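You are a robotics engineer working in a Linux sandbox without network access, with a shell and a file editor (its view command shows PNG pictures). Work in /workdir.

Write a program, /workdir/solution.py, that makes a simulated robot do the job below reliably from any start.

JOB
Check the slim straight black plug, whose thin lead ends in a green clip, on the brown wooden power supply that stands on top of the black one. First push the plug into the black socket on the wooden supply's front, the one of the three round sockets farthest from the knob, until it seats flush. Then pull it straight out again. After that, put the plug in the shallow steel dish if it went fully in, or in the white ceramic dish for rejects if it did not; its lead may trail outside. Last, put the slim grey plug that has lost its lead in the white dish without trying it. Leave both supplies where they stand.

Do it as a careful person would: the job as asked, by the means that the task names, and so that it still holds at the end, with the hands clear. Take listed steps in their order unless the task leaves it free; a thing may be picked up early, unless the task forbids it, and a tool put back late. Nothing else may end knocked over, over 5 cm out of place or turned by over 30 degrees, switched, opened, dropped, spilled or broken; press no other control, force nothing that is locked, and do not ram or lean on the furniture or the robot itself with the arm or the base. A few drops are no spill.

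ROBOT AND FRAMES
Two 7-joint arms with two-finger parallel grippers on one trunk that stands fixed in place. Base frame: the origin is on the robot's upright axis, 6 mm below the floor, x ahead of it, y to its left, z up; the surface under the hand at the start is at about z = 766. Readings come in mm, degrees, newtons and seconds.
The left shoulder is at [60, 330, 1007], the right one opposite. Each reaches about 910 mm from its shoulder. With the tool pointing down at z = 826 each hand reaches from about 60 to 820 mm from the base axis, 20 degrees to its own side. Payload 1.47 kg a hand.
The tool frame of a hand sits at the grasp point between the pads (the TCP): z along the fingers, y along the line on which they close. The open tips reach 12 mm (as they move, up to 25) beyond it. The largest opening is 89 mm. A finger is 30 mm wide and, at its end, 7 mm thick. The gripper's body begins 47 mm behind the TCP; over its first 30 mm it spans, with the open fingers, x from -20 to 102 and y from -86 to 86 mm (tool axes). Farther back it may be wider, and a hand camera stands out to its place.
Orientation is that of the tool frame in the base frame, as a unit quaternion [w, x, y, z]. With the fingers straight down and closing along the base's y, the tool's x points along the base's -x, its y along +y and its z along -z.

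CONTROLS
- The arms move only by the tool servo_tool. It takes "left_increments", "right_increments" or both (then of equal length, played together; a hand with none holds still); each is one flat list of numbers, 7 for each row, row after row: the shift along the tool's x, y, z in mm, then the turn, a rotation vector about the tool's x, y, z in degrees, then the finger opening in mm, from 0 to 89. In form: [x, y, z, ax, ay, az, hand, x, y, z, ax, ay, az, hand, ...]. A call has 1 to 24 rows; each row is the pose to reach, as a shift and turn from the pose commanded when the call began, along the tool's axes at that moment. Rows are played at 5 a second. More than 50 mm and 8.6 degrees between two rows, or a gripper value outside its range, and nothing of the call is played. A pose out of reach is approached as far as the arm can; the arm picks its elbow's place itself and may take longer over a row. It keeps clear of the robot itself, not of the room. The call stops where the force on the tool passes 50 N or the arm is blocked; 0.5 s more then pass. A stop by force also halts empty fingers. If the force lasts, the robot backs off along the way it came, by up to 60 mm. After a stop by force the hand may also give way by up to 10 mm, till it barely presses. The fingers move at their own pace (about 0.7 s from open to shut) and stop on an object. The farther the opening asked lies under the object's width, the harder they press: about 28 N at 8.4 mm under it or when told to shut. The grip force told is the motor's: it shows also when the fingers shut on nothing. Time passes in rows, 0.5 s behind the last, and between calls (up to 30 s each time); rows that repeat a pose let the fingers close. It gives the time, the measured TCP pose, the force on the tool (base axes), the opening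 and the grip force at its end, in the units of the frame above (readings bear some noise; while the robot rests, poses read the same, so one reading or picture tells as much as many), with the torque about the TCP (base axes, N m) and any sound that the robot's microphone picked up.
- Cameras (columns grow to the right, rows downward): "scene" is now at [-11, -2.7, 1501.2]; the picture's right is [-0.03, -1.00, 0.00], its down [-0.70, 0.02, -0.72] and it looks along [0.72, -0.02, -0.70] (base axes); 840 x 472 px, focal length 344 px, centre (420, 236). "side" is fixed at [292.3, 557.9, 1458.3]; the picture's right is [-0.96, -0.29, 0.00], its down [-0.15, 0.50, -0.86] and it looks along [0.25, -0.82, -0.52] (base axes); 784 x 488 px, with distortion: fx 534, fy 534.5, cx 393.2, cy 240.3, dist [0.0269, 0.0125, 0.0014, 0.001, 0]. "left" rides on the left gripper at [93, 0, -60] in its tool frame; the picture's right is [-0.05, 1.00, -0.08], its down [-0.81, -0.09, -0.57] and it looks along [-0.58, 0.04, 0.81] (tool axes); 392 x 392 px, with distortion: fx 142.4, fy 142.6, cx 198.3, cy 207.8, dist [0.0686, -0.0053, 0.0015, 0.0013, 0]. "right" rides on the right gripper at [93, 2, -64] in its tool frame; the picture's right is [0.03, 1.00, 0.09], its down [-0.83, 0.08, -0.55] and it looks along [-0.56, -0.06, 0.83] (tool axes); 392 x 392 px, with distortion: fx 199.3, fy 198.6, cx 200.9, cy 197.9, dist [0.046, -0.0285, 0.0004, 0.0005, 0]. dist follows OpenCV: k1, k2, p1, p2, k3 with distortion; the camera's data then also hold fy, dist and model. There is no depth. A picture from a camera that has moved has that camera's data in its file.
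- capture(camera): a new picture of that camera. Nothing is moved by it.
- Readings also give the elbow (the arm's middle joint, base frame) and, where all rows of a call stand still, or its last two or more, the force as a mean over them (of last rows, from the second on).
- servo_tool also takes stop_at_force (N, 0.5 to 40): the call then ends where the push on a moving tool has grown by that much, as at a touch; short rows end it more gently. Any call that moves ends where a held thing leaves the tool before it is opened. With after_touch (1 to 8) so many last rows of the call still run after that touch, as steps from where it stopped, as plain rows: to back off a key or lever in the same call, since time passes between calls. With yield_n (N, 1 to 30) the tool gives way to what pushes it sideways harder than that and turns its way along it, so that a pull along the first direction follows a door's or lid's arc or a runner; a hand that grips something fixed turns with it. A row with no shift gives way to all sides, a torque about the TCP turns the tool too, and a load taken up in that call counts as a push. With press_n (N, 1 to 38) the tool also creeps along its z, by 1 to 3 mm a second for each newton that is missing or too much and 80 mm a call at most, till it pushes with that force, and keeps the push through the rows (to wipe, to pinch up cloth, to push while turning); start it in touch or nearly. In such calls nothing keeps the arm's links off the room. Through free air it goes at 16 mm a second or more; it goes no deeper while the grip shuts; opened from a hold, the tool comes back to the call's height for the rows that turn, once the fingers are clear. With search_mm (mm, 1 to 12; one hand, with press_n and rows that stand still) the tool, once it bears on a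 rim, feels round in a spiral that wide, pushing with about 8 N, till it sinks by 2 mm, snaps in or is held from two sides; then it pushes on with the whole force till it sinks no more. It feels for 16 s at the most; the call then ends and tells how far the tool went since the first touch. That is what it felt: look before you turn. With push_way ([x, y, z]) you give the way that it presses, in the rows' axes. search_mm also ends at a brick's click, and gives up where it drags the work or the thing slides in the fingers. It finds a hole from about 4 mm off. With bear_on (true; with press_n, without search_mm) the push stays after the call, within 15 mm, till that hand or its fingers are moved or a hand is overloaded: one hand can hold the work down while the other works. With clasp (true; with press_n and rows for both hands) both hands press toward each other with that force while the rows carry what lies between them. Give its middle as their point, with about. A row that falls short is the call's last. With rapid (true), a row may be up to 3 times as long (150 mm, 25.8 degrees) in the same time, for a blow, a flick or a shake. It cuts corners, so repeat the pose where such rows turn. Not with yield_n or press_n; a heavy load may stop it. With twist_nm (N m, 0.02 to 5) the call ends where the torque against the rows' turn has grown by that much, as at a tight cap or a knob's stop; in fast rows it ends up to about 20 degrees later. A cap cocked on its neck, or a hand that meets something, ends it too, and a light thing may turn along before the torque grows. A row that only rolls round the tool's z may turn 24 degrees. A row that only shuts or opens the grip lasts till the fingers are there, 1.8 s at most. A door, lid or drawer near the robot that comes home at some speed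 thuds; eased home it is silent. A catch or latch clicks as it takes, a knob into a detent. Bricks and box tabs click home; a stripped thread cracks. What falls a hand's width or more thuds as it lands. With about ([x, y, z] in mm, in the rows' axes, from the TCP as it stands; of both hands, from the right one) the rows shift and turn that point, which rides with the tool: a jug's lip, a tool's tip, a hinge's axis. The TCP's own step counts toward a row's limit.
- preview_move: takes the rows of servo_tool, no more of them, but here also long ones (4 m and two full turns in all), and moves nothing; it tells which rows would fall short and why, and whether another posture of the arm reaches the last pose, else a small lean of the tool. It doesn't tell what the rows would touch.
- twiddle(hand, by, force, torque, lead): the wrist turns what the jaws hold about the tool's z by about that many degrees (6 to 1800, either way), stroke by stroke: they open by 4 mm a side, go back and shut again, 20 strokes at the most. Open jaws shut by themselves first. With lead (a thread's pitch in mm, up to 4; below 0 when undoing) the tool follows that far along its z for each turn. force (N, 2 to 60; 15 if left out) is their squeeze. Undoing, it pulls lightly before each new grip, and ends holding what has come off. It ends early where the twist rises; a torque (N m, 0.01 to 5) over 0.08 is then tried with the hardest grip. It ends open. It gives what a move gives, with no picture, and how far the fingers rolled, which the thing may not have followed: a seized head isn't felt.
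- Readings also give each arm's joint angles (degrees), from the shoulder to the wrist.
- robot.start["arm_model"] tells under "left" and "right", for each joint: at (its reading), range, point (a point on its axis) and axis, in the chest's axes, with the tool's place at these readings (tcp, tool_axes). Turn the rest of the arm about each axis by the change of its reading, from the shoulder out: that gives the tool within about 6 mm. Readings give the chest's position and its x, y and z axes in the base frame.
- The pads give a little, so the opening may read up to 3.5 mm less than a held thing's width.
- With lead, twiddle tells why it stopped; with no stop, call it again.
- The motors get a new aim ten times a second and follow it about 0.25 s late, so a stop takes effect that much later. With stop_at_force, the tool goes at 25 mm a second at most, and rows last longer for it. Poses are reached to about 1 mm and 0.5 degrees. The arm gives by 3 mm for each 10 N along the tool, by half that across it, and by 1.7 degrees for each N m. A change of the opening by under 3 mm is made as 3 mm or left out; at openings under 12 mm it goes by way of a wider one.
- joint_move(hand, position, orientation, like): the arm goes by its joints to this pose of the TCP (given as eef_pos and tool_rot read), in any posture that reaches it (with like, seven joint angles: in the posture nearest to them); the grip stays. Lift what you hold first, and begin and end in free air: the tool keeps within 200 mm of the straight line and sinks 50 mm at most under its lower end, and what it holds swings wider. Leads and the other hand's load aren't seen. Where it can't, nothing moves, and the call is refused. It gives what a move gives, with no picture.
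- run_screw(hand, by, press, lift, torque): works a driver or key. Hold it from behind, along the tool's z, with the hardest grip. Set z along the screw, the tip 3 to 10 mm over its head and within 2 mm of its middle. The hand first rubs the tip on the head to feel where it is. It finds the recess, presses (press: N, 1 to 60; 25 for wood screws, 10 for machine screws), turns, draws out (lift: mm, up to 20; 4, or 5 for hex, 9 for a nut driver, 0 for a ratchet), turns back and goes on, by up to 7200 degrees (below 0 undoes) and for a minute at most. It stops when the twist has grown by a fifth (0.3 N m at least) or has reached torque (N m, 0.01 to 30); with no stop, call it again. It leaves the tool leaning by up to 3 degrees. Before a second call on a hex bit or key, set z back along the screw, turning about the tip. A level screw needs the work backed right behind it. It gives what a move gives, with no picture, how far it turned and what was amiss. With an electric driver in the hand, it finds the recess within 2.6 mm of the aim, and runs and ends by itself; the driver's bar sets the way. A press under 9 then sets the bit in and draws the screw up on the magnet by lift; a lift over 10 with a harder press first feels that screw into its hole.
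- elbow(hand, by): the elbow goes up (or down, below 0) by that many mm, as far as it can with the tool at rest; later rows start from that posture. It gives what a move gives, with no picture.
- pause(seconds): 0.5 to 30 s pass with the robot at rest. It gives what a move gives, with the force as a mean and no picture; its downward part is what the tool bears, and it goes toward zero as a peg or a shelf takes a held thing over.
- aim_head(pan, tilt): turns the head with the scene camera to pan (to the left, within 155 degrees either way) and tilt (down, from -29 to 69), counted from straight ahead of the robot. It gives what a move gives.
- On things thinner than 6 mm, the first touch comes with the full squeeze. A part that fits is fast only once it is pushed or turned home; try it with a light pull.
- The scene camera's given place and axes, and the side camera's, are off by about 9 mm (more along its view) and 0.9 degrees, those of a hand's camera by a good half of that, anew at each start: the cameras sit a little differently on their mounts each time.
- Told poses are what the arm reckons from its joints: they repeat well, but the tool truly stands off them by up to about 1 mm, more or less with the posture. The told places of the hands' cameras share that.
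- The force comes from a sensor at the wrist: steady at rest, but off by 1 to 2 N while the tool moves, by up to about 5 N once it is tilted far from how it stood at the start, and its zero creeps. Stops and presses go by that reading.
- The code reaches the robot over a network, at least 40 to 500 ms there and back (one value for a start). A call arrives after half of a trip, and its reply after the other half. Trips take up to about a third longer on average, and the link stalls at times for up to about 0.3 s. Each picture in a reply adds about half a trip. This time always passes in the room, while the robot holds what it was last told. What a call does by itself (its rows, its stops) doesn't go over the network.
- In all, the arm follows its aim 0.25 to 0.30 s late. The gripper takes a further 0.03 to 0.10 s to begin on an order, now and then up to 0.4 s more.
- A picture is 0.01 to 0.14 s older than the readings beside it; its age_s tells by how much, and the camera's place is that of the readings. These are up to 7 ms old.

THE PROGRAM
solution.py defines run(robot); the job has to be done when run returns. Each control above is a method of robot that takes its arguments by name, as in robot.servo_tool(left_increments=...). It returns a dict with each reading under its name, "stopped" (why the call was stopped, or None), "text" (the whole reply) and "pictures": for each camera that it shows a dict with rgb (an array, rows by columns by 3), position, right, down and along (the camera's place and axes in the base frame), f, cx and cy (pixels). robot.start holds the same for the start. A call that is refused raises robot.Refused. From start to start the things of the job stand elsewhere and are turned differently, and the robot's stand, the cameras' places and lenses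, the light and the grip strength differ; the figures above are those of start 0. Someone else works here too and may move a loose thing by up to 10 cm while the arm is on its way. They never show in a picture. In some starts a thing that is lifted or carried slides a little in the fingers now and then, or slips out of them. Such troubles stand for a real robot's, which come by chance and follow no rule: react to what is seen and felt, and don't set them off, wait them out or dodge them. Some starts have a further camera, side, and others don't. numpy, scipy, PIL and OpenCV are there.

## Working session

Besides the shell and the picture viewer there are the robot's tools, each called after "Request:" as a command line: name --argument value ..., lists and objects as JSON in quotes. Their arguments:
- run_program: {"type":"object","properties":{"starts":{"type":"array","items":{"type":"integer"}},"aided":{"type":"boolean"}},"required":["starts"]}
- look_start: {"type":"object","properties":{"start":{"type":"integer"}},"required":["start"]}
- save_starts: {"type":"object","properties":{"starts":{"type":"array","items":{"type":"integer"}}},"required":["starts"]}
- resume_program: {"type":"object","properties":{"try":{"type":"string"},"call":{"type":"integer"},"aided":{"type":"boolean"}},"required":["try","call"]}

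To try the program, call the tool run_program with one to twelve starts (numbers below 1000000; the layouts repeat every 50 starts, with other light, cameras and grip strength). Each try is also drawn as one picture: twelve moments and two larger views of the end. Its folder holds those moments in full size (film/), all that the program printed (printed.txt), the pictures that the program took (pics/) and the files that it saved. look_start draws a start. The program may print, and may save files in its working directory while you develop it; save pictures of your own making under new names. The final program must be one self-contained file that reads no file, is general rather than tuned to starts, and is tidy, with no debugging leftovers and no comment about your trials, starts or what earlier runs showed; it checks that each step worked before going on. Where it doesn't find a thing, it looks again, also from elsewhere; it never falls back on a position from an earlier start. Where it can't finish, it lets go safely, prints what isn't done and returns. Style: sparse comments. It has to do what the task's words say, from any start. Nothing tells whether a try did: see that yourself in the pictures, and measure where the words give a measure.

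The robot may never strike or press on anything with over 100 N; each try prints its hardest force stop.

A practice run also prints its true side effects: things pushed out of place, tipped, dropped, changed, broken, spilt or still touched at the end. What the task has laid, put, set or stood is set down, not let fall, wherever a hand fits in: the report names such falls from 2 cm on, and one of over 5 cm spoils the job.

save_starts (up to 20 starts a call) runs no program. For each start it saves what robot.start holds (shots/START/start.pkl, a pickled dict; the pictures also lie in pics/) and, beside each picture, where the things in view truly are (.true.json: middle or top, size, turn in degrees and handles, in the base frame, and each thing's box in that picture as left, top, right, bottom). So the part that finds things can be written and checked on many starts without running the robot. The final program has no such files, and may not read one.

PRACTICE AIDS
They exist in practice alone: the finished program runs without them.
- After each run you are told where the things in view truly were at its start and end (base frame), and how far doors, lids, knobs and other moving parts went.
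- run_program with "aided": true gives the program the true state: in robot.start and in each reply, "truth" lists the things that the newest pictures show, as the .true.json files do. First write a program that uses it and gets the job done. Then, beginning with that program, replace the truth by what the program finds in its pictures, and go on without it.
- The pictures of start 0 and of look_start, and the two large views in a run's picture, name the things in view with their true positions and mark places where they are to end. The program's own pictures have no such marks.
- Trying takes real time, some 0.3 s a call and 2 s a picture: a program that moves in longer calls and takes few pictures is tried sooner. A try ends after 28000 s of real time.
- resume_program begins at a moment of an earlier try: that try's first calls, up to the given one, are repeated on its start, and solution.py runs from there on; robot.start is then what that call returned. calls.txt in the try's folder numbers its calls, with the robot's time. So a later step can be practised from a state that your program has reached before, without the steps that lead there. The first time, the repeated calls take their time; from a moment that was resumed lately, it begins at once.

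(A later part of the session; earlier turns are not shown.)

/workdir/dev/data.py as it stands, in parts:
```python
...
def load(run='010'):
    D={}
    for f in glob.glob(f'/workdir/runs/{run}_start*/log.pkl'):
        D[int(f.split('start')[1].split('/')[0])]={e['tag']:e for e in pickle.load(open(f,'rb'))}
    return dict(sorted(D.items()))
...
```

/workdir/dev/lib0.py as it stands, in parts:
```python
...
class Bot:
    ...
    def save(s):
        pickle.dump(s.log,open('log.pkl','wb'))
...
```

Request:
run_program --starts '[200,201,202,203,204,205,206,207,208,209,210,211]'

```text
start 200: the program ran to its end; ended at 242 s after 146 calls; force stops 0; side effects: none; picture: runs/034_start200/film.png
truly, at the start (base frame, mm): straight black plug middle [520.0, -89.0, 766.0], turned -2.0 degrees; wooden power supply middle [852.0, -144.0, 935.0], turned -94.0 degrees; steel parts dish middle [457.0, -226.0, 771.0], turned 175.0 degrees; straight grey plug middle [447.0, -8.0, 765.0], turned -85.0 degrees; white solvent dish middle [559.0, 32.0, 778.0], turned 177.0 degrees
truly, at the end (base frame, mm): straight black plug middle [455.0, -230.0, 770.0], turned 16.0 degrees; wooden power supply middle [852.0, -144.0, 935.0], turned -94.0 degrees; steel parts dish middle [457.0, -226.0, 771.0], turned 175.0 degrees; straight grey plug middle [559.0, 33.0, 769.0], turned 0.0 degrees; white solvent dish middle [559.0, 32.0, 778.0], turned 177.0 degrees; flux tub middle [656.0, -93.0, 778.0], turned -104.0 degrees; wooden supply switch middle [758.0, -177.0, 950.0], turned to -12.0 degrees (shut -12.0, open 12.0); wooden supply knob middle [756.0, -180.0, 922.0], turned to -135.0 degrees (shut -135.0, open 135.0); red supply lead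 middle [722.0, -34.0, 766.0]; black supply lead middle [720.0, -10.0, 765.0]; iron temperature wheel middle [670.0, -190.0, 780.0], turned to 25.0 degrees (shut -125.0, open 125.0); lead junction block middle [709.0, 75.0, 767.0], turned 111.0 degrees; test pin lead middle [629.0, 139.0, 763.0]; thin green-clip lead middle [493.0, -221.0, 772.0]; angled black plug middle [757.0, -102.0, 775.0], turned -92.0 degrees; voltage knob middle [756.0, -165.0, 812.0], turned to -135.0 degrees (shut -135.0, open 135.0)
truly, parts that move: wooden supply switch turns from -12 (shut) to 12 (open) degrees: -12 at the start, -12 to -12 on the way, -12 at the end; wooden supply knob turns from -135 (shut) to 135 (open) degrees: -135 at the start, -135 to -135 on the way, -135 at the end; iron temperature wheel turns from -125 (shut) to 125 (open) degrees: 25 at the start, 25 to 25 on the way, 25 at the end; voltage knob turns from -135 (shut) to 135 (open) degrees: -135 at the start, -135 to -135 on the way, -135 at the end; dc supply switch turns from -12 (shut) to 12 (open) degrees: -12 at the start, -12 to -12 on the way, -12 at the end; nipper handle turns from 0 (shut) to 30 (open) degrees: 29.8 at the start, 29.8 to 29.8 on the way, 29.8 at the end; tweezer leaf turns from 0 (shut) to 3 (open) degrees: 3.2 at the start, 3.2 to 3.2 on the way, 3.2 at the end
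The black plug went fully in.
Done.

start 201: the program ran to its end; ended at 547 s after 326 calls; force stops 0; side effects: none; picture: runs/034_start201/film.png
truly, at the start (base frame, mm): straight black plug middle [497.0, -40.0, 759.0], turned 2.0 degrees; wooden power supply middle [829.0, -72.0, 928.0], turned -88.0 degrees; steel parts dish middle [413.0, -182.0, 764.0], turned 144.0 degrees; straight grey plug middle [446.0, 43.0, 759.0], turned -82.0 degrees; white solvent dish middle [289.0, 146.0, 772.0], turned -94.0 degrees
truly, at the end (base frame, mm): straight black plug middle [413.0, -184.0, 764.0], turned 14.0 degrees; wooden power supply middle [830.0, -72.0, 928.0], turned -88.0 degrees; steel parts dish middle [413.0, -182.0, 764.0], turned 144.0 degrees; straight grey plug middle [463.0, 165.0, 759.0], turned 98.0 degrees; white solvent dish middle [289.0, 146.0, 772.0], turned -94.0 degrees; flux tub middle [570.0, -8.0, 771.0], turned -135.0 degrees; test pin lead middle [591.0, 194.0, 756.0]; lead junction block middle [675.0, 136.0, 760.0], turned 114.0 degrees; yellow test pin middle [548.0, 290.0, 758.0], turned 151.0 degrees; black supply lead middle [692.0, 52.0, 759.0]; red supply lead middle [696.0, 28.0, 760.0]; black crocodile clip middle [596.0, 288.0, 759.0], turned -144.0 degrees; usb test socket middle [559.0, 317.0, 758.0], turned 175.0 degrees; usb test lead middle [653.0, 266.0, 765.0]; thin green-clip lead middle [470.0, -174.0, 764.0]; crocodile lead middle [662.0, 254.0, 756.0]
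truly, parts that move: wooden supply switch turns from -12 (shut) to 12 (open) degrees: -12 at the start, -12 to -12 on the way, -12 at the end; wooden supply knob turns from -135 (shut) to 135 (open) degrees: -135 at the start, -135 to -135 on the way, -135 at the end; iron temperature wheel turns from -125 (shut) to 125 (open) degrees: 25 at the start, 25 to 25 on the way, 25 at the end; voltage knob turns from -135 (shut) to 135 (open) degrees: -135 at the start, -135 to -135 on the way, -135 at the end; dc supply switch turns from -12 (shut) to 12 (open) degrees: -12 at the start, -12 to -12 on the way, -12 at the end; nipper handle turns from 0 (shut) to 30 (open) degrees: 29.8 at the start, 29.8 to 29.8 on the way, 29.8 at the end; tweezer leaf turns from 0 (shut) to 3 (open) degrees: 3.2 at the start, 3.2 to 3.2 on the way, 3.2 at the end
The black plug went fully in.
Setback: the grey plug is no longer seen where it was
Setback: the grey plug was not found
Setback: the grey plug was not found
Setback: the grey plug was not found
Setback: the grey plug was not found
Setback: the grey plug was not found
Setback: the grey plug was not found
Not done: put the grey plug in the white dish; see that both plugs are still in their dishes.

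start 202: the program ran to its end; ended at 280 s after 147 calls; force stops 0; side effects: none; picture: runs/034_start202/film.png
truly, at the start (base frame, mm): straight black plug middle [537.0, -47.0, 769.0], turned 3.0 degrees; wooden power supply middle [870.0, -74.0, 939.0], turned -87.0 degrees; steel parts dish middle [362.0, -39.0, 774.0], turned -66.0 degrees; straight grey plug middle [462.0, 45.0, 769.0], turned -73.0 degrees; white solvent dish middle [403.0, 129.0, 782.0], turned -11.0 degrees
truly, at the end (base frame, mm): straight black plug middle [359.0, -41.0, 774.0], turned 13.0 degrees; wooden power supply middle [870.0, -74.0, 939.0], turned -87.0 degrees; steel parts dish middle [362.0, -39.0, 774.0], turned -66.0 degrees; straight grey plug middle [402.0, 130.0, 773.0], turned 0.0 degrees; white solvent dish middle [403.0, 129.0, 782.0], turned -11.0 degrees; thin green-clip lead middle [474.0, -114.0, 770.0]; test pin lead middle [628.0, 189.0, 767.0]; yellow test pin middle [583.0, 284.0, 769.0], turned 152.0 degrees; flux tub middle [672.0, -66.0, 781.0], turned -115.0 degrees; usb test socket middle [594.0, 311.0, 769.0], turned 176.0 degrees; lead junction block middle [713.0, 132.0, 771.0], turned 115.0 degrees; black crocodile clip middle [632.0, 282.0, 769.0], turned -143.0 degrees; black supply lead middle [731.0, 48.0, 769.0]; green test clip middle [459.0, -263.0, 770.0], turned -139.0 degrees; red supply lead middle [735.0, 24.0, 770.0]; usb test lead middle [689.0, 261.0, 775.0]
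truly, parts that move: wooden supply knob turns from -135 (shut) to 135 (open) degrees: -135 at the start, -135 to -135 on the way, -135 at the end; voltage knob turns from -135 (shut) to 135 (open) degrees: -135 at the start, -135 to -135 on the way, -135 at the end; tweezer leaf turns from 0 (shut) to 3 (open) degrees: 3.2 at the start, 3.2 to 3.2 on the way, 3.2 at the end; wooden supply switch turns from -12 (shut) to 12 (open) degrees: -12 at the start, -12 to -12 on the way, -12 at the end; iron temperature wheel turns from -125 (shut) to 125 (open) degrees: 25 at the start, 25 to 25 on the way, 25 at the end; dc supply switch turns from -12 (shut) to 12 (open) degrees: -12 at the start, -12 to -12 on the way, -12 at the end; nipper handle turns from 0 (shut) to 30 (open) degrees: 29.8 at the start, 29.8 to 29.8 on the way, 29.8 at the end; multimeter dial turns from -150 (shut) to 150 (open) degrees: -60 at the start, -60 to -60 on the way, -60 at the end
The black plug went fully in.
Done.

start 203: the program ran to its end; ended at 324 s after 174 calls; force stops 0; side effects: none; picture: runs/034_start203/film.png
truly, at the start (base frame, mm): straight black plug middle [483.0, -79.0, 762.0], turned -4.0 degrees; wooden power supply middle [813.0, -147.0, 932.0], turned -96.0 degrees; steel parts dish middle [416.0, -127.0, 768.0], turned -97.0 degrees; straight grey plug middle [425.0, 19.0, 762.0], turned -89.0 degrees; white solvent dish middle [283.0, 115.0, 775.0], turned 154.0 degrees; thin green-clip lead middle [396.0, -222.0, 759.0]; wooden supply switch middle [718.0, -177.0, 947.0], turned to -12.0 degrees (shut -12.0, open 12.0)
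truly, at the end (base frame, mm): straight black plug middle [415.0, -129.0, 768.0], turned 6.0 degrees; wooden power supply middle [813.0, -147.0, 932.0], turned -96.0 degrees; steel parts dish middle [416.0, -127.0, 768.0], turned -97.0 degrees; straight grey plug middle [284.0, 115.0, 766.0], turned -160.0 degrees; white solvent dish middle [283.0, 115.0, 775.0], turned 154.0 degrees; thin green-clip lead middle [474.0, -177.0, 763.0]; test pin lead middle [601.0, 144.0, 760.0]; yellow test pin middle [568.0, 244.0, 762.0], turned 145.0 degrees; green test clip middle [383.0, -277.0, 763.0], turned -143.0 degrees; flux tub middle [634.0, -64.0, 774.0], turned -84.0 degrees; usb test socket middle [582.0, 269.0, 762.0], turned 170.0 degrees; black crocodile clip middle [616.0, 236.0, 762.0], turned -150.0 degrees; lead junction block middle [679.0, 77.0, 764.0], turned 108.0 degrees; black supply lead middle [686.0, -9.0, 762.0]; red supply lead middle [688.0, -32.0, 763.0]
truly, parts that move: wooden supply switch turns from -12 (shut) to 12 (open) degrees: -12 at the start, -12 to -12 on the way, -12 at the end; wooden supply knob turns from -135 (shut) to 135 (open) degrees: -135 at the start, -135 to -135 on the way, -135 at the end; voltage knob turns from -135 (shut) to 135 (open) degrees: -135 at the start, -135 to -135 on the way, -135 at the end; iron temperature wheel turns from -125 (shut) to 125 (open) degrees: 25 at the start, 25 to 25 on the way, 25 at the end; dc supply switch turns from -12 (shut) to 12 (open) degrees: -12 at the start, -12 to -12 on the way, -12 at the end; tweezer leaf turns from 0 (shut) to 3 (open) degrees: 3.2 at the start, 3.2 to 3.2 on the way, 3.2 at the end; nipper handle turns from 0 (shut) to 30 (open) degrees: 29.8 at the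 start, 29.8 to 29.8 on the way, 29.8 at the end
The black plug went fully in.
Setback: the grey plug is no longer seen where it was
Done.

start 204: the program ran to its end; ended at 264 s after 155 calls; force stops 0; side effects: none; picture: runs/034_start204/film.png
truly, at the start (base frame, mm): straight black plug middle [467.0, -64.0, 764.0], turned -5.0 degrees; wooden power supply middle [793.0, -138.0, 934.0], turned -95.0 degrees; steel parts dish middle [359.0, -205.0, 769.0], turned 111.0 degrees; straight grey plug middle [421.0, 33.0, 764.0], turned -102.0 degrees; white solvent dish middle [342.0, 102.0, 777.0], turned 7.0 degrees
truly, at the end (base frame, mm): straight black plug middle [356.0, -208.0, 769.0], turned 14.0 degrees; wooden power supply middle [793.0, -138.0, 934.0], turned -95.0 degrees; steel parts dish middle [359.0, -205.0, 769.0], turned 111.0 degrees; straight grey plug middle [345.0, 103.0, 768.0], turned 8.0 degrees; white solvent dish middle [342.0, 102.0, 777.0], turned 7.0 degrees; flux tub middle [575.0, -7.0, 776.0], turned -107.0 degrees; thin green-clip lead middle [434.0, -207.0, 766.0]; test pin lead middle [589.0, 156.0, 762.0]; yellow test pin middle [559.0, 257.0, 764.0], turned 144.0 degrees; green test clip middle [364.0, -270.0, 765.0], turned -136.0 degrees; lead junction block middle [666.0, 88.0, 766.0], turned 107.0 degrees; black supply lead middle [672.0, 2.0, 764.0]; red supply lead middle [673.0, -22.0, 765.0]; usb test socket middle [574.0, 282.0, 764.0], turned 168.0 degrees; black crocodile clip middle [607.0, 248.0, 764.0], turned -151.0 degrees; wooden supply switch middle [699.0, -170.0, 949.0], turned to -12.0 degrees (shut -12.0, open 12.0)
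truly, parts that move: wooden supply switch turns from -12 (shut) to 12 (open) degrees: -12 at the start, -12 to -12 on the way, -12 at the end; wooden supply knob turns from -135 (shut) to 135 (open) degrees: -135 at the start, -135 to -135 on the way, -135 at the end; voltage knob turns from -135 (shut) to 135 (open) degrees: -135 at the start, -135 to -135 on the way, -135 at the end; iron temperature wheel turns from -125 (shut) to 125 (open) degrees: 25 at the start, 25 to 25 on the way, 25 at the end; dc supply switch turns from -12 (shut) to 12 (open) degrees: -12 at the start, -12 to -12 on the way, -12 at the end; tweezer leaf turns from 0 (shut) to 3 (open) degrees: 3.2 at the start, 3.2 to 3.2 on the way, 3.2 at the end; nipper handle turns from 0 (shut) to 30 (open) degrees: 29.8 at the start, 29.8 to 29.8 on the way, 29.8 at the end
The black plug went fully in.
Done.

start 205: the program ran to its end; ended at 229 s after 151 calls; force stops 0; side effects: none; picture: runs/034_start205/film.png
truly, at the start (base frame, mm): straight black plug middle [470.0, -16.0, 761.0], turned 0.0 degrees; wooden power supply middle [801.0, -64.0, 931.0], turned -91.0 degrees; steel parts dish middle [348.0, -89.0, 766.0], turned 79.0 degrees; straight grey plug middle [421.0, 66.0, 761.0], turned -106.0 degrees; white solvent dish middle [266.0, 44.0, 774.0], turned -16.0 degrees; thin green-clip lead middle [387.0, -161.0, 758.0]; wooden supply switch middle [709.0, -103.0, 946.0], turned to -12.0 degrees (shut -12.0, open 12.0); green test clip middle [298.0, -300.0, 762.0], turned -90.0 degrees
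truly, at the end (base frame, mm): straight black plug middle [346.0, -91.0, 766.0], turned 16.0 degrees; wooden power supply middle [801.0, -64.0, 931.0], turned -91.0 degrees; steel parts dish middle [348.0, -89.0, 766.0], turned 79.0 degrees; straight grey plug middle [264.0, 46.0, 765.0], turned 23.0 degrees; white solvent dish middle [266.0, 44.0, 774.0], turned -16.0 degrees; thin green-clip lead middle [439.0, -130.0, 762.0]; green test clip middle [375.0, -228.0, 762.0], turned -139.0 degrees; flux tub middle [593.0, -45.0, 773.0], turned -131.0 degrees; iron temperature wheel middle [623.0, -114.0, 775.0], turned to 25.0 degrees (shut -125.0, open 125.0); test pin lead middle [574.0, 214.0, 759.0]; wooden supply switch middle [709.0, -103.0, 946.0], turned to -12.0 degrees (shut -12.0, open 12.0); wooden supply knob middle [707.0, -105.0, 917.0], turned to -135.0 degrees (shut -135.0, open 135.0); red supply lead middle [672.0, 43.0, 762.0]; black supply lead middle [669.0, 66.0, 761.0]; soldering iron middle [683.0, -117.0, 769.0], turned 0.0 degrees
truly, parts that move: wooden supply switch turns from -12 (shut) to 12 (open) degrees: -12 at the start, -12 to -12 on the way, -12 at the end; wooden supply knob turns from -135 (shut) to 135 (open) degrees: -135 at the start, -135 to -135 on the way, -135 at the end; iron temperature wheel turns from -125 (shut) to 125 (open) degrees: 25 at the start, 25 to 25 on the way, 25 at the end; voltage knob turns from -135 (shut) to 135 (open) degrees: -135 at the start, -135 to -135 on the way, -135 at the end; dc supply switch turns from -12 (shut) to 12 (open) degrees: -12 at the start, -12 to -12 on the way, -12 at the end; tweezer leaf turns from 0 (shut) to 3 (open) degrees: 3.2 at the start, 3.2 to 3.2 on the way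, 3.2 at the end; nipper handle turns from 0 (shut) to 30 (open) degrees: 29.8 at the start, 29.8 to 29.8 on the way, 29.8 at the end; pump plunger slides from 0 (shut) to 40 (open) mm: -0 at the start, -0 to -0 on the way, -0 at the end
The black plug went fully in.
Done.

start 206: the program ran to its end; ended at 230 s after 142 calls; force stops 0; side effects: none; picture: runs/034_start206/film.png
truly, at the start (base frame, mm): straight black plug middle [518.0, -4.0, 771.0], turned 4.0 degrees; wooden power supply middle [855.0, -30.0, 940.0], turned -89.0 degrees; steel parts dish middle [351.0, -183.0, 776.0], turned -115.0 degrees; straight grey plug middle [460.0, 91.0, 771.0], turned -88.0 degrees; white solvent dish middle [353.0, 91.0, 784.0], turned 88.0 degrees
truly, at the end (base frame, mm): straight black plug middle [351.0, -186.0, 776.0], turned 41.0 degrees; wooden power supply middle [855.0, -30.0, 940.0], turned -90.0 degrees; steel parts dish middle [352.0, -183.0, 776.0], turned -115.0 degrees; straight grey plug middle [353.0, 91.0, 775.0], turned 6.0 degrees; white solvent dish middle [353.0, 91.0, 784.0], turned 88.0 degrees; green test clip middle [449.0, -207.0, 771.0], turned -137.0 degrees; flux tub middle [625.0, 32.0, 783.0], turned -118.0 degrees; thin green-clip lead middle [458.0, -230.0, 781.0]; test pin lead middle [607.0, 233.0, 769.0]; iron temperature wheel middle [678.0, -91.0, 785.0], turned to 25.0 degrees (shut -125.0, open 125.0); wooden supply switch middle [764.0, -71.0, 956.0], turned to -12.0 degrees (shut -12.0, open 12.0); black supply lead middle [711.0, 92.0, 771.0]; red supply lead middle [716.0, 69.0, 772.0]; wooden supply knob middle [762.0, -73.0, 927.0], turned to -135.0 degrees (shut -135.0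, open 135.0); yellow test pin middle [562.0, 328.0, 771.0], turned 153.0 degrees; lead junction block middle [693.0, 176.0, 773.0], turned 116.0 degrees
truly, parts that move: wooden supply switch turns from -12 (shut) to 12 (open) degrees: -12 at the start, -12 to -12 on the way, -12 at the end; wooden supply knob turns from -135 (shut) to 135 (open) degrees: -135 at the start, -135 to -135 on the way, -135 at the end; voltage knob turns from -135 (shut) to 135 (open) degrees: -135 at the start, -135 to -135 on the way, -135 at the end; iron temperature wheel turns from -125 (shut) to 125 (open) degrees: 25 at the start, 25 to 25 on the way, 25 at the end; dc supply switch turns from -12 (shut) to 12 (open) degrees: -12 at the start, -12 to -12 on the way, -12 at the end; tweezer leaf turns from 0 (shut) to 3 (open) degrees: 3.2 at the start, 3.2 to 3.2 on the way, 3.2 at the end; nipper handle turns from 0 (shut) to 30 (open) degrees: 29.8 at the start, 29.8 to 29.8 on the way, 29.8 at the end; multimeter power button slides from 0 (shut) to 2 (open) mm: -0 at the start, -0 to -0 on the way, -0 at the end
The black plug went fully in.
Done.

start 207: the program ran to its end; ended at 292 s after 157 calls; force stops 0; side effects: none; picture: runs/034_start207/film.png
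truly, at the start (base frame, mm): straight black plug middle [561.0, -79.0, 766.0], turned -4.0 degrees; wooden power supply middle [891.0, -149.0, 936.0], turned -97.0 degrees; steel parts dish middle [373.0, -99.0, 772.0], turned -167.0 degrees; straight grey plug middle [511.0, 1.0, 766.0], turned -100.0 degrees; white solvent dish middle [396.0, 9.0, 779.0], turned -106.0 degrees
truly, at the end (base frame, mm): straight black plug middle [371.0, -102.0, 772.0], turned 10.0 degrees; wooden power supply middle [891.0, -149.0, 936.0], turned -97.0 degrees; steel parts dish middle [373.0, -99.0, 772.0], turned -167.0 degrees; straight grey plug middle [400.0, 9.0, 770.0], turned -180.0 degrees; white solvent dish middle [396.0, 9.0, 779.0], turned -106.0 degrees; thin green-clip lead middle [482.0, -151.0, 767.0]; green test clip middle [460.0, -277.0, 767.0], turned -147.0 degrees; flux tub middle [692.0, -32.0, 778.0], turned -137.0 degrees; iron temperature wheel middle [707.0, -187.0, 780.0], turned to 25.0 degrees (shut -125.0, open 125.0); test pin lead middle [679.0, 143.0, 764.0]; wooden supply switch middle [795.0, -178.0, 951.0], turned to -12.0 degrees (shut -12.0, open 12.0); wooden supply knob middle [793.0, -180.0, 923.0], turned to -135.0 degrees (shut -135.0, open 135.0); red supply lead middle [766.0, -33.0, 767.0]; black supply lead middle [764.0, -10.0, 766.0]; soldering iron middle [767.0, -193.0, 774.0], turned -4.0 degrees; lead junction block middle [757.0, 76.0, 768.0], turned 108.0 degrees
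truly, parts that move: wooden supply switch turns from -12 (shut) to 12 (open) degrees: -12 at the start, -12 to -12 on the way, -12 at the end; wooden supply knob turns from -135 (shut) to 135 (open) degrees: -135 at the start, -135 to -135 on the way, -135 at the end; iron temperature wheel turns from -125 (shut) to 125 (open) degrees: 25 at the start, 25 to 25 on the way, 25 at the end; voltage knob turns from -135 (shut) to 135 (open) degrees: -135 at the start, -135 to -135 on the way, -135 at the end; dc supply switch turns from -12 (shut) to 12 (open) degrees: -12 at the start, -12 to -12 on the way, -12 at the end; nipper handle turns from 0 (shut) to 30 (open) degrees: 29.8 at the start, 29.8 to 29.8 on the way, 29.8 at the end
The black plug went fully in.
Setback: the grey plug is no longer seen where it was
Done.

start 208: the program ran to its end; ended at 227 s after 142 calls; force stops 0; side effects: none; picture: runs/034_start208/film.png
truly, at the start (base frame, mm): straight black plug middle [528.0, -53.0, 772.0], turned 6.0 degrees; wooden power supply middle [866.0, -65.0, 941.0], turned -87.0 degrees; steel parts dish middle [342.0, -263.0, 777.0], turned -165.0 degrees; straight grey plug middle [455.0, 14.0, 771.0], turned -73.0 degrees; white solvent dish middle [318.0, 7.0, 784.0], turned 22.0 degrees
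truly, at the end (base frame, mm): straight black plug middle [339.0, -266.0, 776.0], turned 24.0 degrees; wooden power supply middle [866.0, -65.0, 941.0], turned -87.0 degrees; steel parts dish middle [342.0, -263.0, 777.0], turned -165.0 degrees; straight grey plug middle [318.0, 9.0, 775.0], turned 12.0 degrees; white solvent dish middle [318.0, 7.0, 784.0], turned 22.0 degrees; green test clip middle [461.0, -261.0, 772.0], turned -120.0 degrees; thin green-clip lead middle [456.0, -289.0, 779.0]; flux tub middle [642.0, 25.0, 784.0], turned -109.0 degrees; iron temperature wheel middle [691.0, -134.0, 786.0], turned to 25.0 degrees (shut -125.0, open 125.0); test pin lead middle [607.0, 187.0, 769.0]; wooden supply switch middle [777.0, -109.0, 956.0], turned to -12.0 degrees (shut -12.0, open 12.0)
truly, parts that move: wooden supply switch turns from -12 (shut) to 12 (open) degrees: -12 at the start, -12 to -12 on the way, -12 at the end; wooden supply knob turns from -135 (shut) to 135 (open) degrees: -135 at the start, -135 to -135 on the way, -135 at the end; iron temperature wheel turns from -125 (shut) to 125 (open) degrees: 25 at the start, 25 to 25 on the way, 25 at the end; voltage knob turns from -135 (shut) to 135 (open) degrees: -135 at the start, -135 to -135 on the way, -135 at the end; dc supply switch turns from -12 (shut) to 12 (open) degrees: -12 at the start, -12 to -12 on the way, -12 at the end; nipper handle turns from 0 (shut) to 30 (open) degrees: 29.8 at the start, 29.8 to 29.8 on the way, 29.8 at the end; tweezer leaf turns from 0 (shut) to 3 (open) degrees: 3.2 at the start, 3.2 to 3.2 on the way, 3.2 at the end
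The black plug went fully in.
Done.

start 209: the program ran to its end; ended at 227 s after 148 calls; force stops 0; side effects: none; picture: runs/034_start209/film.png
truly, at the start (base frame, mm): straight black plug middle [474.0, -41.0, 758.0], turned -2.0 degrees; wooden power supply middle [803.0, -98.0, 927.0], turned -92.0 degrees; steel parts dish middle [327.0, -139.0, 763.0], turned -128.0 degrees; straight grey plug middle [426.0, 52.0, 757.0], turned -105.0 degrees; white solvent dish middle [328.0, 60.0, 771.0], turned -66.0 degrees; wooden supply switch middle [710.0, -135.0, 942.0], turned to -12.0 degrees (shut -12.0, open 12.0); wooden supply knob middle [708.0, -137.0, 914.0], turned to -135.0 degrees (shut -135.0, open 135.0); thin green-clip lead middle [387.0, -184.0, 755.0]
truly, at the end (base frame, mm): straight black plug middle [323.0, -144.0, 762.0], turned -161.0 degrees; wooden power supply middle [803.0, -98.0, 927.0], turned -92.0 degrees; steel parts dish middle [327.0, -139.0, 763.0], turned -128.0 degrees; straight grey plug middle [328.0, 61.0, 762.0], turned 11.0 degrees; white solvent dish middle [328.0, 60.0, 771.0], turned -66.0 degrees; flux tub middle [544.0, -14.0, 770.0], turned -63.0 degrees; thin green-clip lead middle [408.0, -214.0, 761.0]; green test clip middle [376.0, -248.0, 758.0], turned -141.0 degrees; iron temperature wheel middle [624.0, -144.0, 772.0], turned to 25.0 degrees (shut -125.0, open 125.0); test pin lead middle [585.0, 186.0, 755.0]; wooden supply switch middle [711.0, -134.0, 942.0], turned to -12.0 degrees (shut -12.0, open 12.0); wooden supply knob middle [708.0, -137.0, 914.0], turned to -135.0 degrees (shut -135.0, open 135.0); red supply lead middle [677.0, 12.0, 759.0]; black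 supply lead middle [675.0, 36.0, 757.0]; lead junction block middle [665.0, 121.0, 759.0], turned 110.0 degrees; yellow test pin middle [549.0, 285.0, 757.0], turned 147.0 degrees
truly, parts that move: wooden supply switch turns from -12 (shut) to 12 (open) degrees: -12 at the start, -12 to -12 on the way, -12 at the end; wooden supply knob turns from -135 (shut) to 135 (open) degrees: -135 at the start, -135 to -135 on the way, -135 at the end; iron temperature wheel turns from -125 (shut) to 125 (open) degrees: 25 at the start, 25 to 25 on the way, 25 at the end; voltage knob turns from -135 (shut) to 135 (open) degrees: -135 at the start, -135 to -135 on the way, -135 at the end; dc supply switch turns from -12 (shut) to 12 (open) degrees: -12 at the start, -12 to -12 on the way, -12 at the end; tweezer leaf turns from 0 (shut) to 3 (open) degrees: 3.2 at the start, 3.2 to 3.2 on the way, 3.2 at the end; nipper handle turns from 0 (shut) to 30 (open) degrees: 29.8 at the start, 29.8 to 29.8 on the way, 29.8 at the end
The black plug went fully in.
Done.

start 210: the program ran to its end; ended at 262 s after 159 calls; force stops 0; side effects: none; picture: runs/034_start210/film.png
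truly, at the start (base frame, mm): straight black plug middle [508.0, -49.0, 756.0], turned -3.0 degrees; wooden power supply middle [839.0, -115.0, 925.0], turned -96.0 degrees; steel parts dish middle [396.0, -234.0, 761.0], turned 164.0 degrees; straight grey plug middle [438.0, 38.0, 755.0], turned -91.0 degrees; white solvent dish middle [298.0, 135.0, 768.0], turned -98.0 degrees
truly, at the end (base frame, mm): straight black plug middle [395.0, -235.0, 761.0], turned 5.0 degrees; wooden power supply middle [839.0, -115.0, 925.0], turned -96.0 degrees; steel parts dish middle [396.0, -233.0, 761.0], turned 164.0 degrees; straight grey plug middle [300.0, 137.0, 759.0], turned 16.0 degrees; white solvent dish middle [298.0, 135.0, 768.0], turned -98.0 degrees; green test clip middle [380.0, -187.0, 756.0], turned -154.0 degrees; test pin lead middle [624.0, 175.0, 753.0]; flux tub middle [611.0, -91.0, 768.0], turned -130.0 degrees; yellow test pin middle [591.0, 274.0, 755.0], turned 146.0 degrees; thin green-clip lead middle [445.0, -248.0, 757.0]; usb test socket middle [605.0, 300.0, 755.0], turned 170.0 degrees; black crocodile clip middle [639.0, 267.0, 755.0], turned -149.0 degrees; lead junction block middle [703.0, 108.0, 757.0], turned 109.0 degrees
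truly, parts that move: wooden supply switch turns from -12 (shut) to 12 (open) degrees: -12 at the start, -12 to -12 on the way, -12 at the end; wooden supply knob turns from -135 (shut) to 135 (open) degrees: -135 at the start, -135 to -135 on the way, -135 at the end; voltage knob turns from -135 (shut) to 135 (open) degrees: -135 at the start, -135 to -135 on the way, -135 at the end; iron temperature wheel turns from -125 (shut) to 125 (open) degrees: 25 at the start, 25 to 25 on the way, 25 at the end; dc supply switch turns from -12 (shut) to 12 (open) degrees: -12 at the start, -12 to -12 on the way, -12 at the end; nipper handle turns from 0 (shut) to 30 (open) degrees: 29.8 at the start, 29.8 to 29.8 on the way, 29.8 at the end; tweezer leaf turns from 0 (shut) to 3 (open) degrees: 3.2 at the start, 3.2 to 3.2 on the way, 3.2 at the end
The black plug went fully in.
Setback: the white dish is no longer seen where it was
Done.

start 211: the program ran to its end; ended at 307 s after 154 calls; force stops 0; side effects: none; picture: runs/034_start211/film.png
truly, at the start (base frame, mm): straight black plug middle [473.0, 13.0, 774.0], turned 5.0 degrees; wooden power supply middle [806.0, -3.0, 943.0], turned -85.0 degrees; steel parts dish middle [405.0, -173.0, 779.0], turned -34.0 degrees; straight grey plug middle [405.0, 107.0, 773.0], turned -89.0 degrees; white solvent dish middle [285.0, 188.0, 786.0], turned 113.0 degrees
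truly, at the end (base frame, mm): straight black plug middle [404.0, -175.0, 778.0], turned 6.0 degrees; wooden power supply middle [806.0, -3.0, 943.0], turned -85.0 degrees; steel parts dish middle [405.0, -173.0, 779.0], turned -34.0 degrees; straight grey plug middle [287.0, 191.0, 777.0], turned 19.0 degrees; white solvent dish middle [285.0, 188.0, 786.0], turned 113.0 degrees; flux tub middle [537.0, -22.0, 786.0], turned -99.0 degrees; test pin lead middle [555.0, 252.0, 771.0]; green test clip middle [360.0, -156.0, 774.0], turned -134.0 degrees; yellow test pin middle [507.0, 346.0, 773.0], turned 154.0 degrees; usb test socket middle [517.0, 373.0, 773.0], turned 178.0 degrees; black crocodile clip middle [556.0, 345.0, 773.0], turned -141.0 degrees; thin green-clip lead middle [435.0, -186.0, 774.0]; lead junction block middle [642.0, 198.0, 775.0], turned 117.0 degrees; black supply lead middle [662.0, 114.0, 773.0]; red supply lead middle [668.0, 91.0, 774.0]; usb test lead middle [614.0, 326.0, 780.0]
truly, parts that move: wooden supply switch turns from -12 (shut) to 12 (open) degrees: -12 at the start, -12 to -12 on the way, -12 at the end; wooden supply knob turns from -135 (shut) to 135 (open) degrees: -135 at the start, -135 to -135 on the way, -135 at the end; iron temperature wheel turns from -125 (shut) to 125 (open) degrees: 25 at the start, 25 to 25 on the way, 25 at the end; voltage knob turns from -135 (shut) to 135 (open) degrees: -135 at the start, -135 to -135 on the way, -135 at the end; dc supply switch turns from -12 (shut) to 12 (open) degrees: -12 at the start, -12 to -12 on the way, -12 at the end; nipper handle turns from 0 (shut) to 30 (open) degrees: 29.8 at the start, 29.8 to 29.8 on the way, 29.8 at the end; tweezer leaf turns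 from 0 (shut) to 3 (open) degrees: 3.2 at the start, 3.2 to 3.2 on the way, 3.2 at the end
The black plug went fully in.
Done.
```

```bash
cd /workdir; grep -v "feed\|poke" runs/034_start201/trace.txt | sed -n '30,110p' | cut -c1-220
```

```text
[94 p26 t152] grip 7.6 27.8
[97 p26 t156]    >> servo_tool heard: pop
[107 p26 t177] turned down [-32.6  23.5  68.8 110.3 -25.   53.1   1.6]
[107 p26 t177] SEATED
[109 p27 t179] locate steel dish [ 414.5  -180.5   754.88] 1.08
[112 p28 t183] close steel dish [-1.5  0.5  0. ] 1.1
[115 p28 t188] set down [ 0.4  -0.4   1.64]
[120 p29 t193] locate steel dish [ 413.5  -180.    754.88] 1.1
[122 p30 t194] in dish black plug steel dish 1.49
[124 p30 t198] rest [-102.3   45.9  127.2  137.   -25.6   65.6  -39.5]
[125 p30 t200] unwound [-85.8  64.6 121.8 134.8 -44.1  78.2 -23.6]
[127 p31 t201] locate grey plug [461.5   47.11 759.08   7.11] 0.86
[127 p31 t201] grasps {(7.1133042767275185, 0): 0, (7.1133042767275185, 20): 0, (7.1133042767275185, 40): 0}
[131 p32 t207] close grey plug [ 0.75 -2.81  0.    2.8 ] 0.17
[131 p32 t207] SETBACK the grey plug is no longer seen where it was
[133 p32 t212] rest [-82.   69.4 122.  134.1 -48.   82.3 -19.6]
[134 p32 t213] rest [-82.   69.4 121.9 134.2 -48.1  82.2 -19.6]
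[136 p33 t216] locate grey plug [473.83  -1.81 759.08  75.44] 0.51
[136 p33 t216] locate grey plug [442.94  69.9  759.08  90.93] 0.47
[136 p33 t216] locate grey plug [489.09  79.73 759.08 285.86] 0.28
[136 p33 t216] locate grey plug [404.2   76.73 759.08 205.41] 0.26
[138 p34 t218] spot grey plug ([480.0, 174.0], 0.71) ([447.0, 171.0], 0.69) ([498.0, 198.0], 0.66) ([291.0, 121.0], 0.66)
[138 p34 t218]   clutter? [463.96 172.58] 0.71 0.18
[140 p35 t221] locate grey plug [478.97 170.02 759.08   7.32] 0.83
[140 p35 t221] locate grey plug [445.41 165.5  759.08 187.7 ] 0.73
[140 p35 t221] locate grey plug [496.27 193.17 759.08  92.21] 0.61
[140 p35 t221] locate grey plug [497.01 151.46 759.08 269.98] 0.59
[140 p35 t221]   clutter? [463.88 172.59] 0.69 0.17
[142 p36 t223] locate grey plug [478.89 170.04 759.08   8.13] 0.82
[142 p36 t223] locate grey plug [445.03 165.05 759.08 188.45] 0.74
[142 p36 t223] locate grey plug [498.4  138.81 759.08 272.96] 0.59
[142 p36 t223] locate grey plug [496.33 186.61 759.08  92.1 ] 0.58
[142 p36 t223]   clutter? [498.17 181.4 ] 0.66 0.59
[142 p36 t223]   clutter? [291.88 104.62] 0.66 0.55
[142 p36 t223]   clutter? [527.16 150.9 ] 0.62 0.62
[142 p36 t223]   clutter? [291.93  90.23] 0.6 0.57
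[142 p36 t223]   clutter? [554.15  14.7 ] 0.6 0.4
[142 p36 t223]   clutter? [576.04 -22.14] 0.58 0.45
[142 p36 t223]   clutter? [595.76   7.62] 0.57 0.62
[142 p36 t223]   clutter? [501.06  92.42] 0.57 0.52
[152 p41 t237] spot grey plug ([438.0, -247.0], 0.81) ([724.0, -417.0], 0.81) ([412.0, -274.0], 0.8) ([677.0, -337.0], 0.8)
[152 p41 t237]   clutter? [ 426.79 -258.37] 0.81 0.24
[154 p42 t250] locate grey plug [ 439.45 -247.35  759.08   45.13] 0.78
[154 p42 t250] locate grey plug [ 411.46 -275.71  759.08  225.47] 0.76
[154 p42 t250] locate grey plug [ 411.57 -274.18  759.08  223.21] 0.61
[154 p42 t250] locate grey plug [ 441.91 -245.59  759.08   43.2 ] 0.6
[154 p42 t250]   clutter? [ 738.04 -407.94] 0.81 0.84
[154 p42 t250]   clutter? [ 422.95 -262.34] 0.8 0.13
[156 p43 t252] locate grey plug [ 439.42 -247.32  759.08   45.5 ] 0.77
[156 p43 t252] locate grey plug [ 411.51 -276.02  759.08  225.96] 0.76
[156 p43 t252] locate grey plug [ 410.73 -274.41  759.08  222.26] 0.63
[156 p43 t252] locate grey plug [ 439.79 -247.7   759.08   42.64] 0.62
[156 p43 t252]   clutter? [ 692.63 -333.62] 0.8 0.76
[156 p43 t252]   clutter? [ 422.85 -262.4 ] 0.78 0.13
[158 p44 t255] locate grey plug [ 439.21 -247.38  759.08   45.65] 0.77
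[158 p44 t255] locate grey plug [ 411.46 -275.78  759.08  225.62] 0.75
[158 p44 t255] locate grey plug [ 411.81 -274.39  759.08  224.18] 0.62
[158 p44 t255] locate grey plug [ 441.43 -245.3   759.08   44.57] 0.61
[158 p44 t255]   clutter? [ 426.81 -256.61] 0.77 0.24
[160 p45 t256] locate grey plug [ 411.34 -275.49  759.08  224.75] 0.76
[160 p45 t256] locate grey plug [ 411.45 -274.24  759.08  222.69] 0.65
[160 p45 t256] locate grey plug [ 443.35 -244.3   759.08   43.53] 0.62
[160 p45 t256] locate grey plug [ 476.34 -241.98  759.08  132.17] 0.48
[160 p45 t256]   clutter? [463.07 169.25] 0.76 0.17
[162 p46 t260] locate grey plug [478.35 170.22 759.08   8.07] 0.82
[162 p46 t260] locate grey plug [444.82 165.45 759.08 188.26] 0.74
[162 p46 t260] locate grey plug [495.96 194.5  759.08  91.33] 0.61
[162 p46 t260] locate grey plug [496.84 149.31 759.08 270.62] 0.6
[162 p46 t260]   clutter? [ 423.65 -259.74] 0.76 0.13
[164 p47 t264] locate grey plug [ 439.53 -247.26  759.08   44.48] 0.78
[164 p47 t264] locate grey plug [ 411.36 -275.64  759.08  225.68] 0.75
[164 p47 t264] locate grey plug [ 411.14 -274.8   759.08  223.85] 0.63
[164 p47 t264] locate grey plug [ 439.5  -247.78  759.08   43.12] 0.62
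[164 p47 t264] SETBACK the grey plug was not found
[165 p47 t266] rest [-87.2  61.9 122.1 134.8 -42.2  76.5 -24.9]
[166 p47 t267] rest [-87.4  61.9 122.2 134.9 -42.2  76.5 -24.8]
[168 p48 t270] locate grey plug [501.26  59.38 759.08 270.2 ] 0.54
[168 p48 t270] locate grey plug [473.67  -2.18 759.08  80.24] 0.47
[168 p48 t270] locate grey plug [457.36  91.54 759.08 212.38] 0.28
[168 p48 t270] locate grey plug [415.85  73.16 759.08 239.8 ] 0.26
[170 p49 t272] spot grey plug ([481.0, 174.0], 0.72) ([448.0, 171.0], 0.71) ([293.0, 119.0], 0.66) ([291.0, 72.0], 0.64)
```

View /workdir/runs/034_start201/film.png

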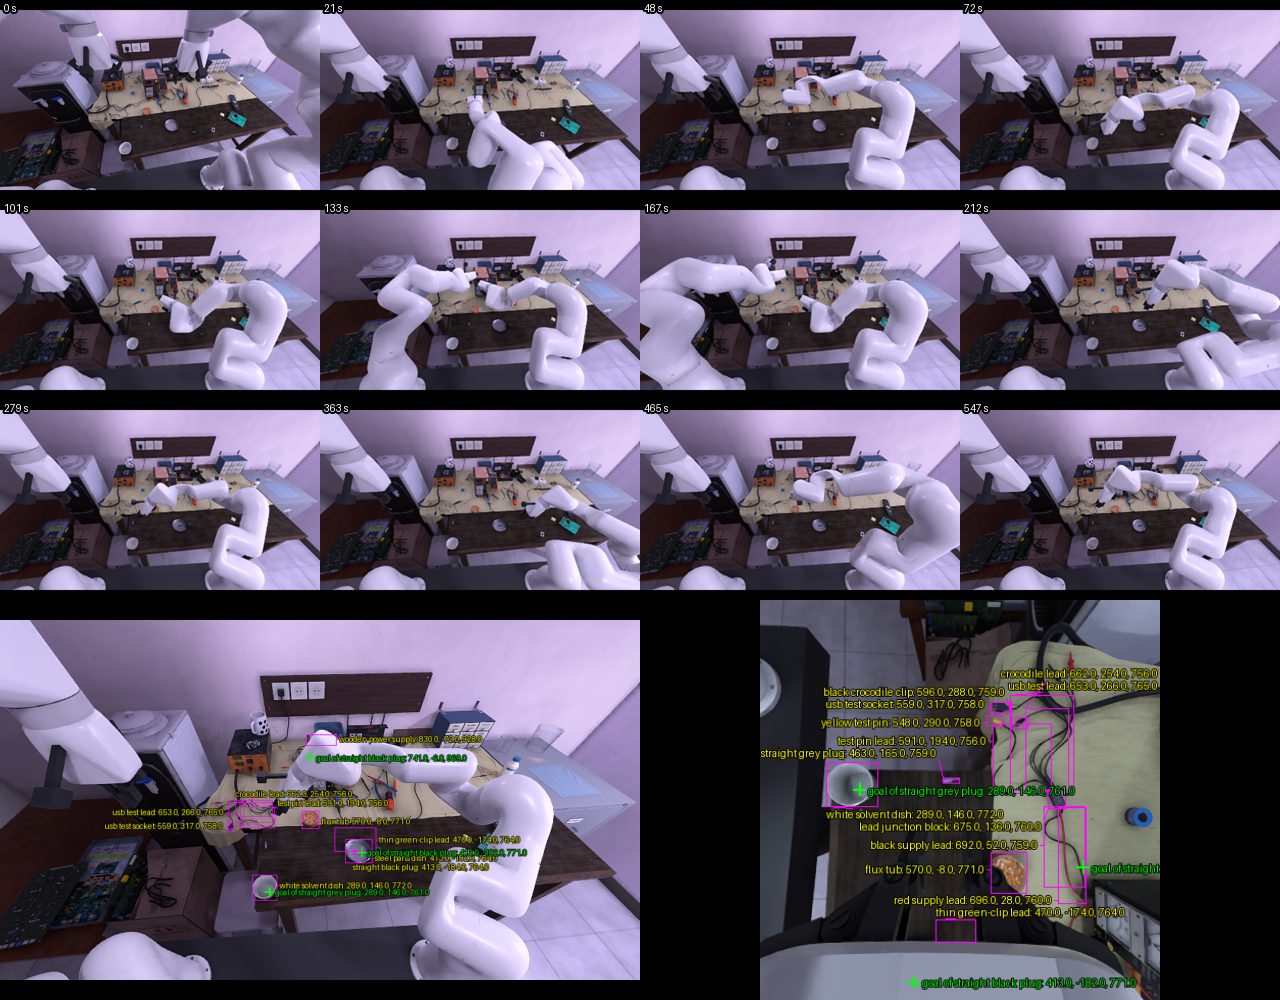

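```bash
cd /workdir; cat dev/mg.py; cat dev/sheet.py; python - <<'EOF'
import pickle,numpy as np
from PIL import Image
L=pickle.load(open('runs/034_start201/log.pkl','rb'))
ims=[L[i]['pic']['rgb'] for i in (31,32,35,42)]
im=np.vstack([np.hstack(ims[:2]),np.hstack(ims[2:])])
Image.fromarray(im).resize((1568,1568),Image.LANCZOS).save('v/a.png')
EOF
grep "grey" runs/034_start201/trace.txt | head -5
```

```text
import sys,glob,re,collections,numpy as np
S=collections.defaultdict(list)
for run in sys.argv[1:]:
  for f in sorted(glob.glob(f'/workdir/runs/{run}_start*/trace.txt')):
    s=f.split('start')[1].split('/')[0]
    for l in open(f):
        l=l.split('] ',1)[-1].strip()
        m=re.match(r'(scene stack|hand stack|mount|front|refit|locate \w+|close \w+|in dish \w+|end cpu).* (-?[\d.]+)$',l)
        if m: S[m[1]].append((float(m[2]),s))
        m=re.match(r'(touch|set down) \[(.*)\]',l)
        if m: S[m[1]].append((float(m[2].split()[2]),s))
        m=re.match(r'(grip) ([\d.]+)',l)
        if m: S[m[1]].append((float(m[2]),s))
for k,v in S.items():
    v.sort(); print(f'{k:14s} n={len(v)} lo',' '.join(f'{a}({b})' for a,b in v[:6]),'med',v[len(v)//2][0],'hi',' '.join(f'{a}({b})' for a,b in v[-3:]))
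import sys,pickle,cv2,numpy as np
def sheet(ims,cols,out,scale=1):
    ims=[cv2.resize(i,None,fx=scale,fy=scale,interpolation=cv2.INTER_CUBIC) for i in ims]
    H=max(i.shape[0] for i in ims); W=max(i.shape[1] for i in ims)
    rows=-(-len(ims)//cols); S=np.zeros((rows*H,cols*W,3),np.uint8)
    for k,i in enumerate(ims): S[k//cols*H:k//cols*H+i.shape[0],k%cols*W:k%cols*W+i.shape[1]]=i if i.ndim==3 else i[...,None]
    cv2.imwrite(out,S[...,::-1])
def gam(i,g=0.6): return (255*(i/255.)**g).astype(np.uint8)
if __name__=='__main__':
    L=pickle.load(open(sys.argv[1]+'/log.pkl','rb'))
    idx=[int(x) for x in sys.argv[2].split(',')]
    sheet([gam(L[i]['pic']['rgb'],0.7) for i in idx],int(sys.argv[3]),'/workdir/v/a.png',float(sys.argv[4]))
[51 p22 t72] spot grey plug ([461.0, 48.0], 0.83) ([462.0, 51.0], 0.78) ([497.0, -10.0], 0.77) ([496.0, -14.0], 0.76)
[127 p31 t201] locate grey plug [461.5   47.11 759.08   7.11] 0.86
[131 p32 t207] close grey plug [ 0.75 -2.81  0.    2.8 ] 0.17
[131 p32 t207] SETBACK the grey plug is no longer seen where it was
[136 p33 t216] locate grey plug [473.83  -1.81 759.08  75.44] 0.51
```

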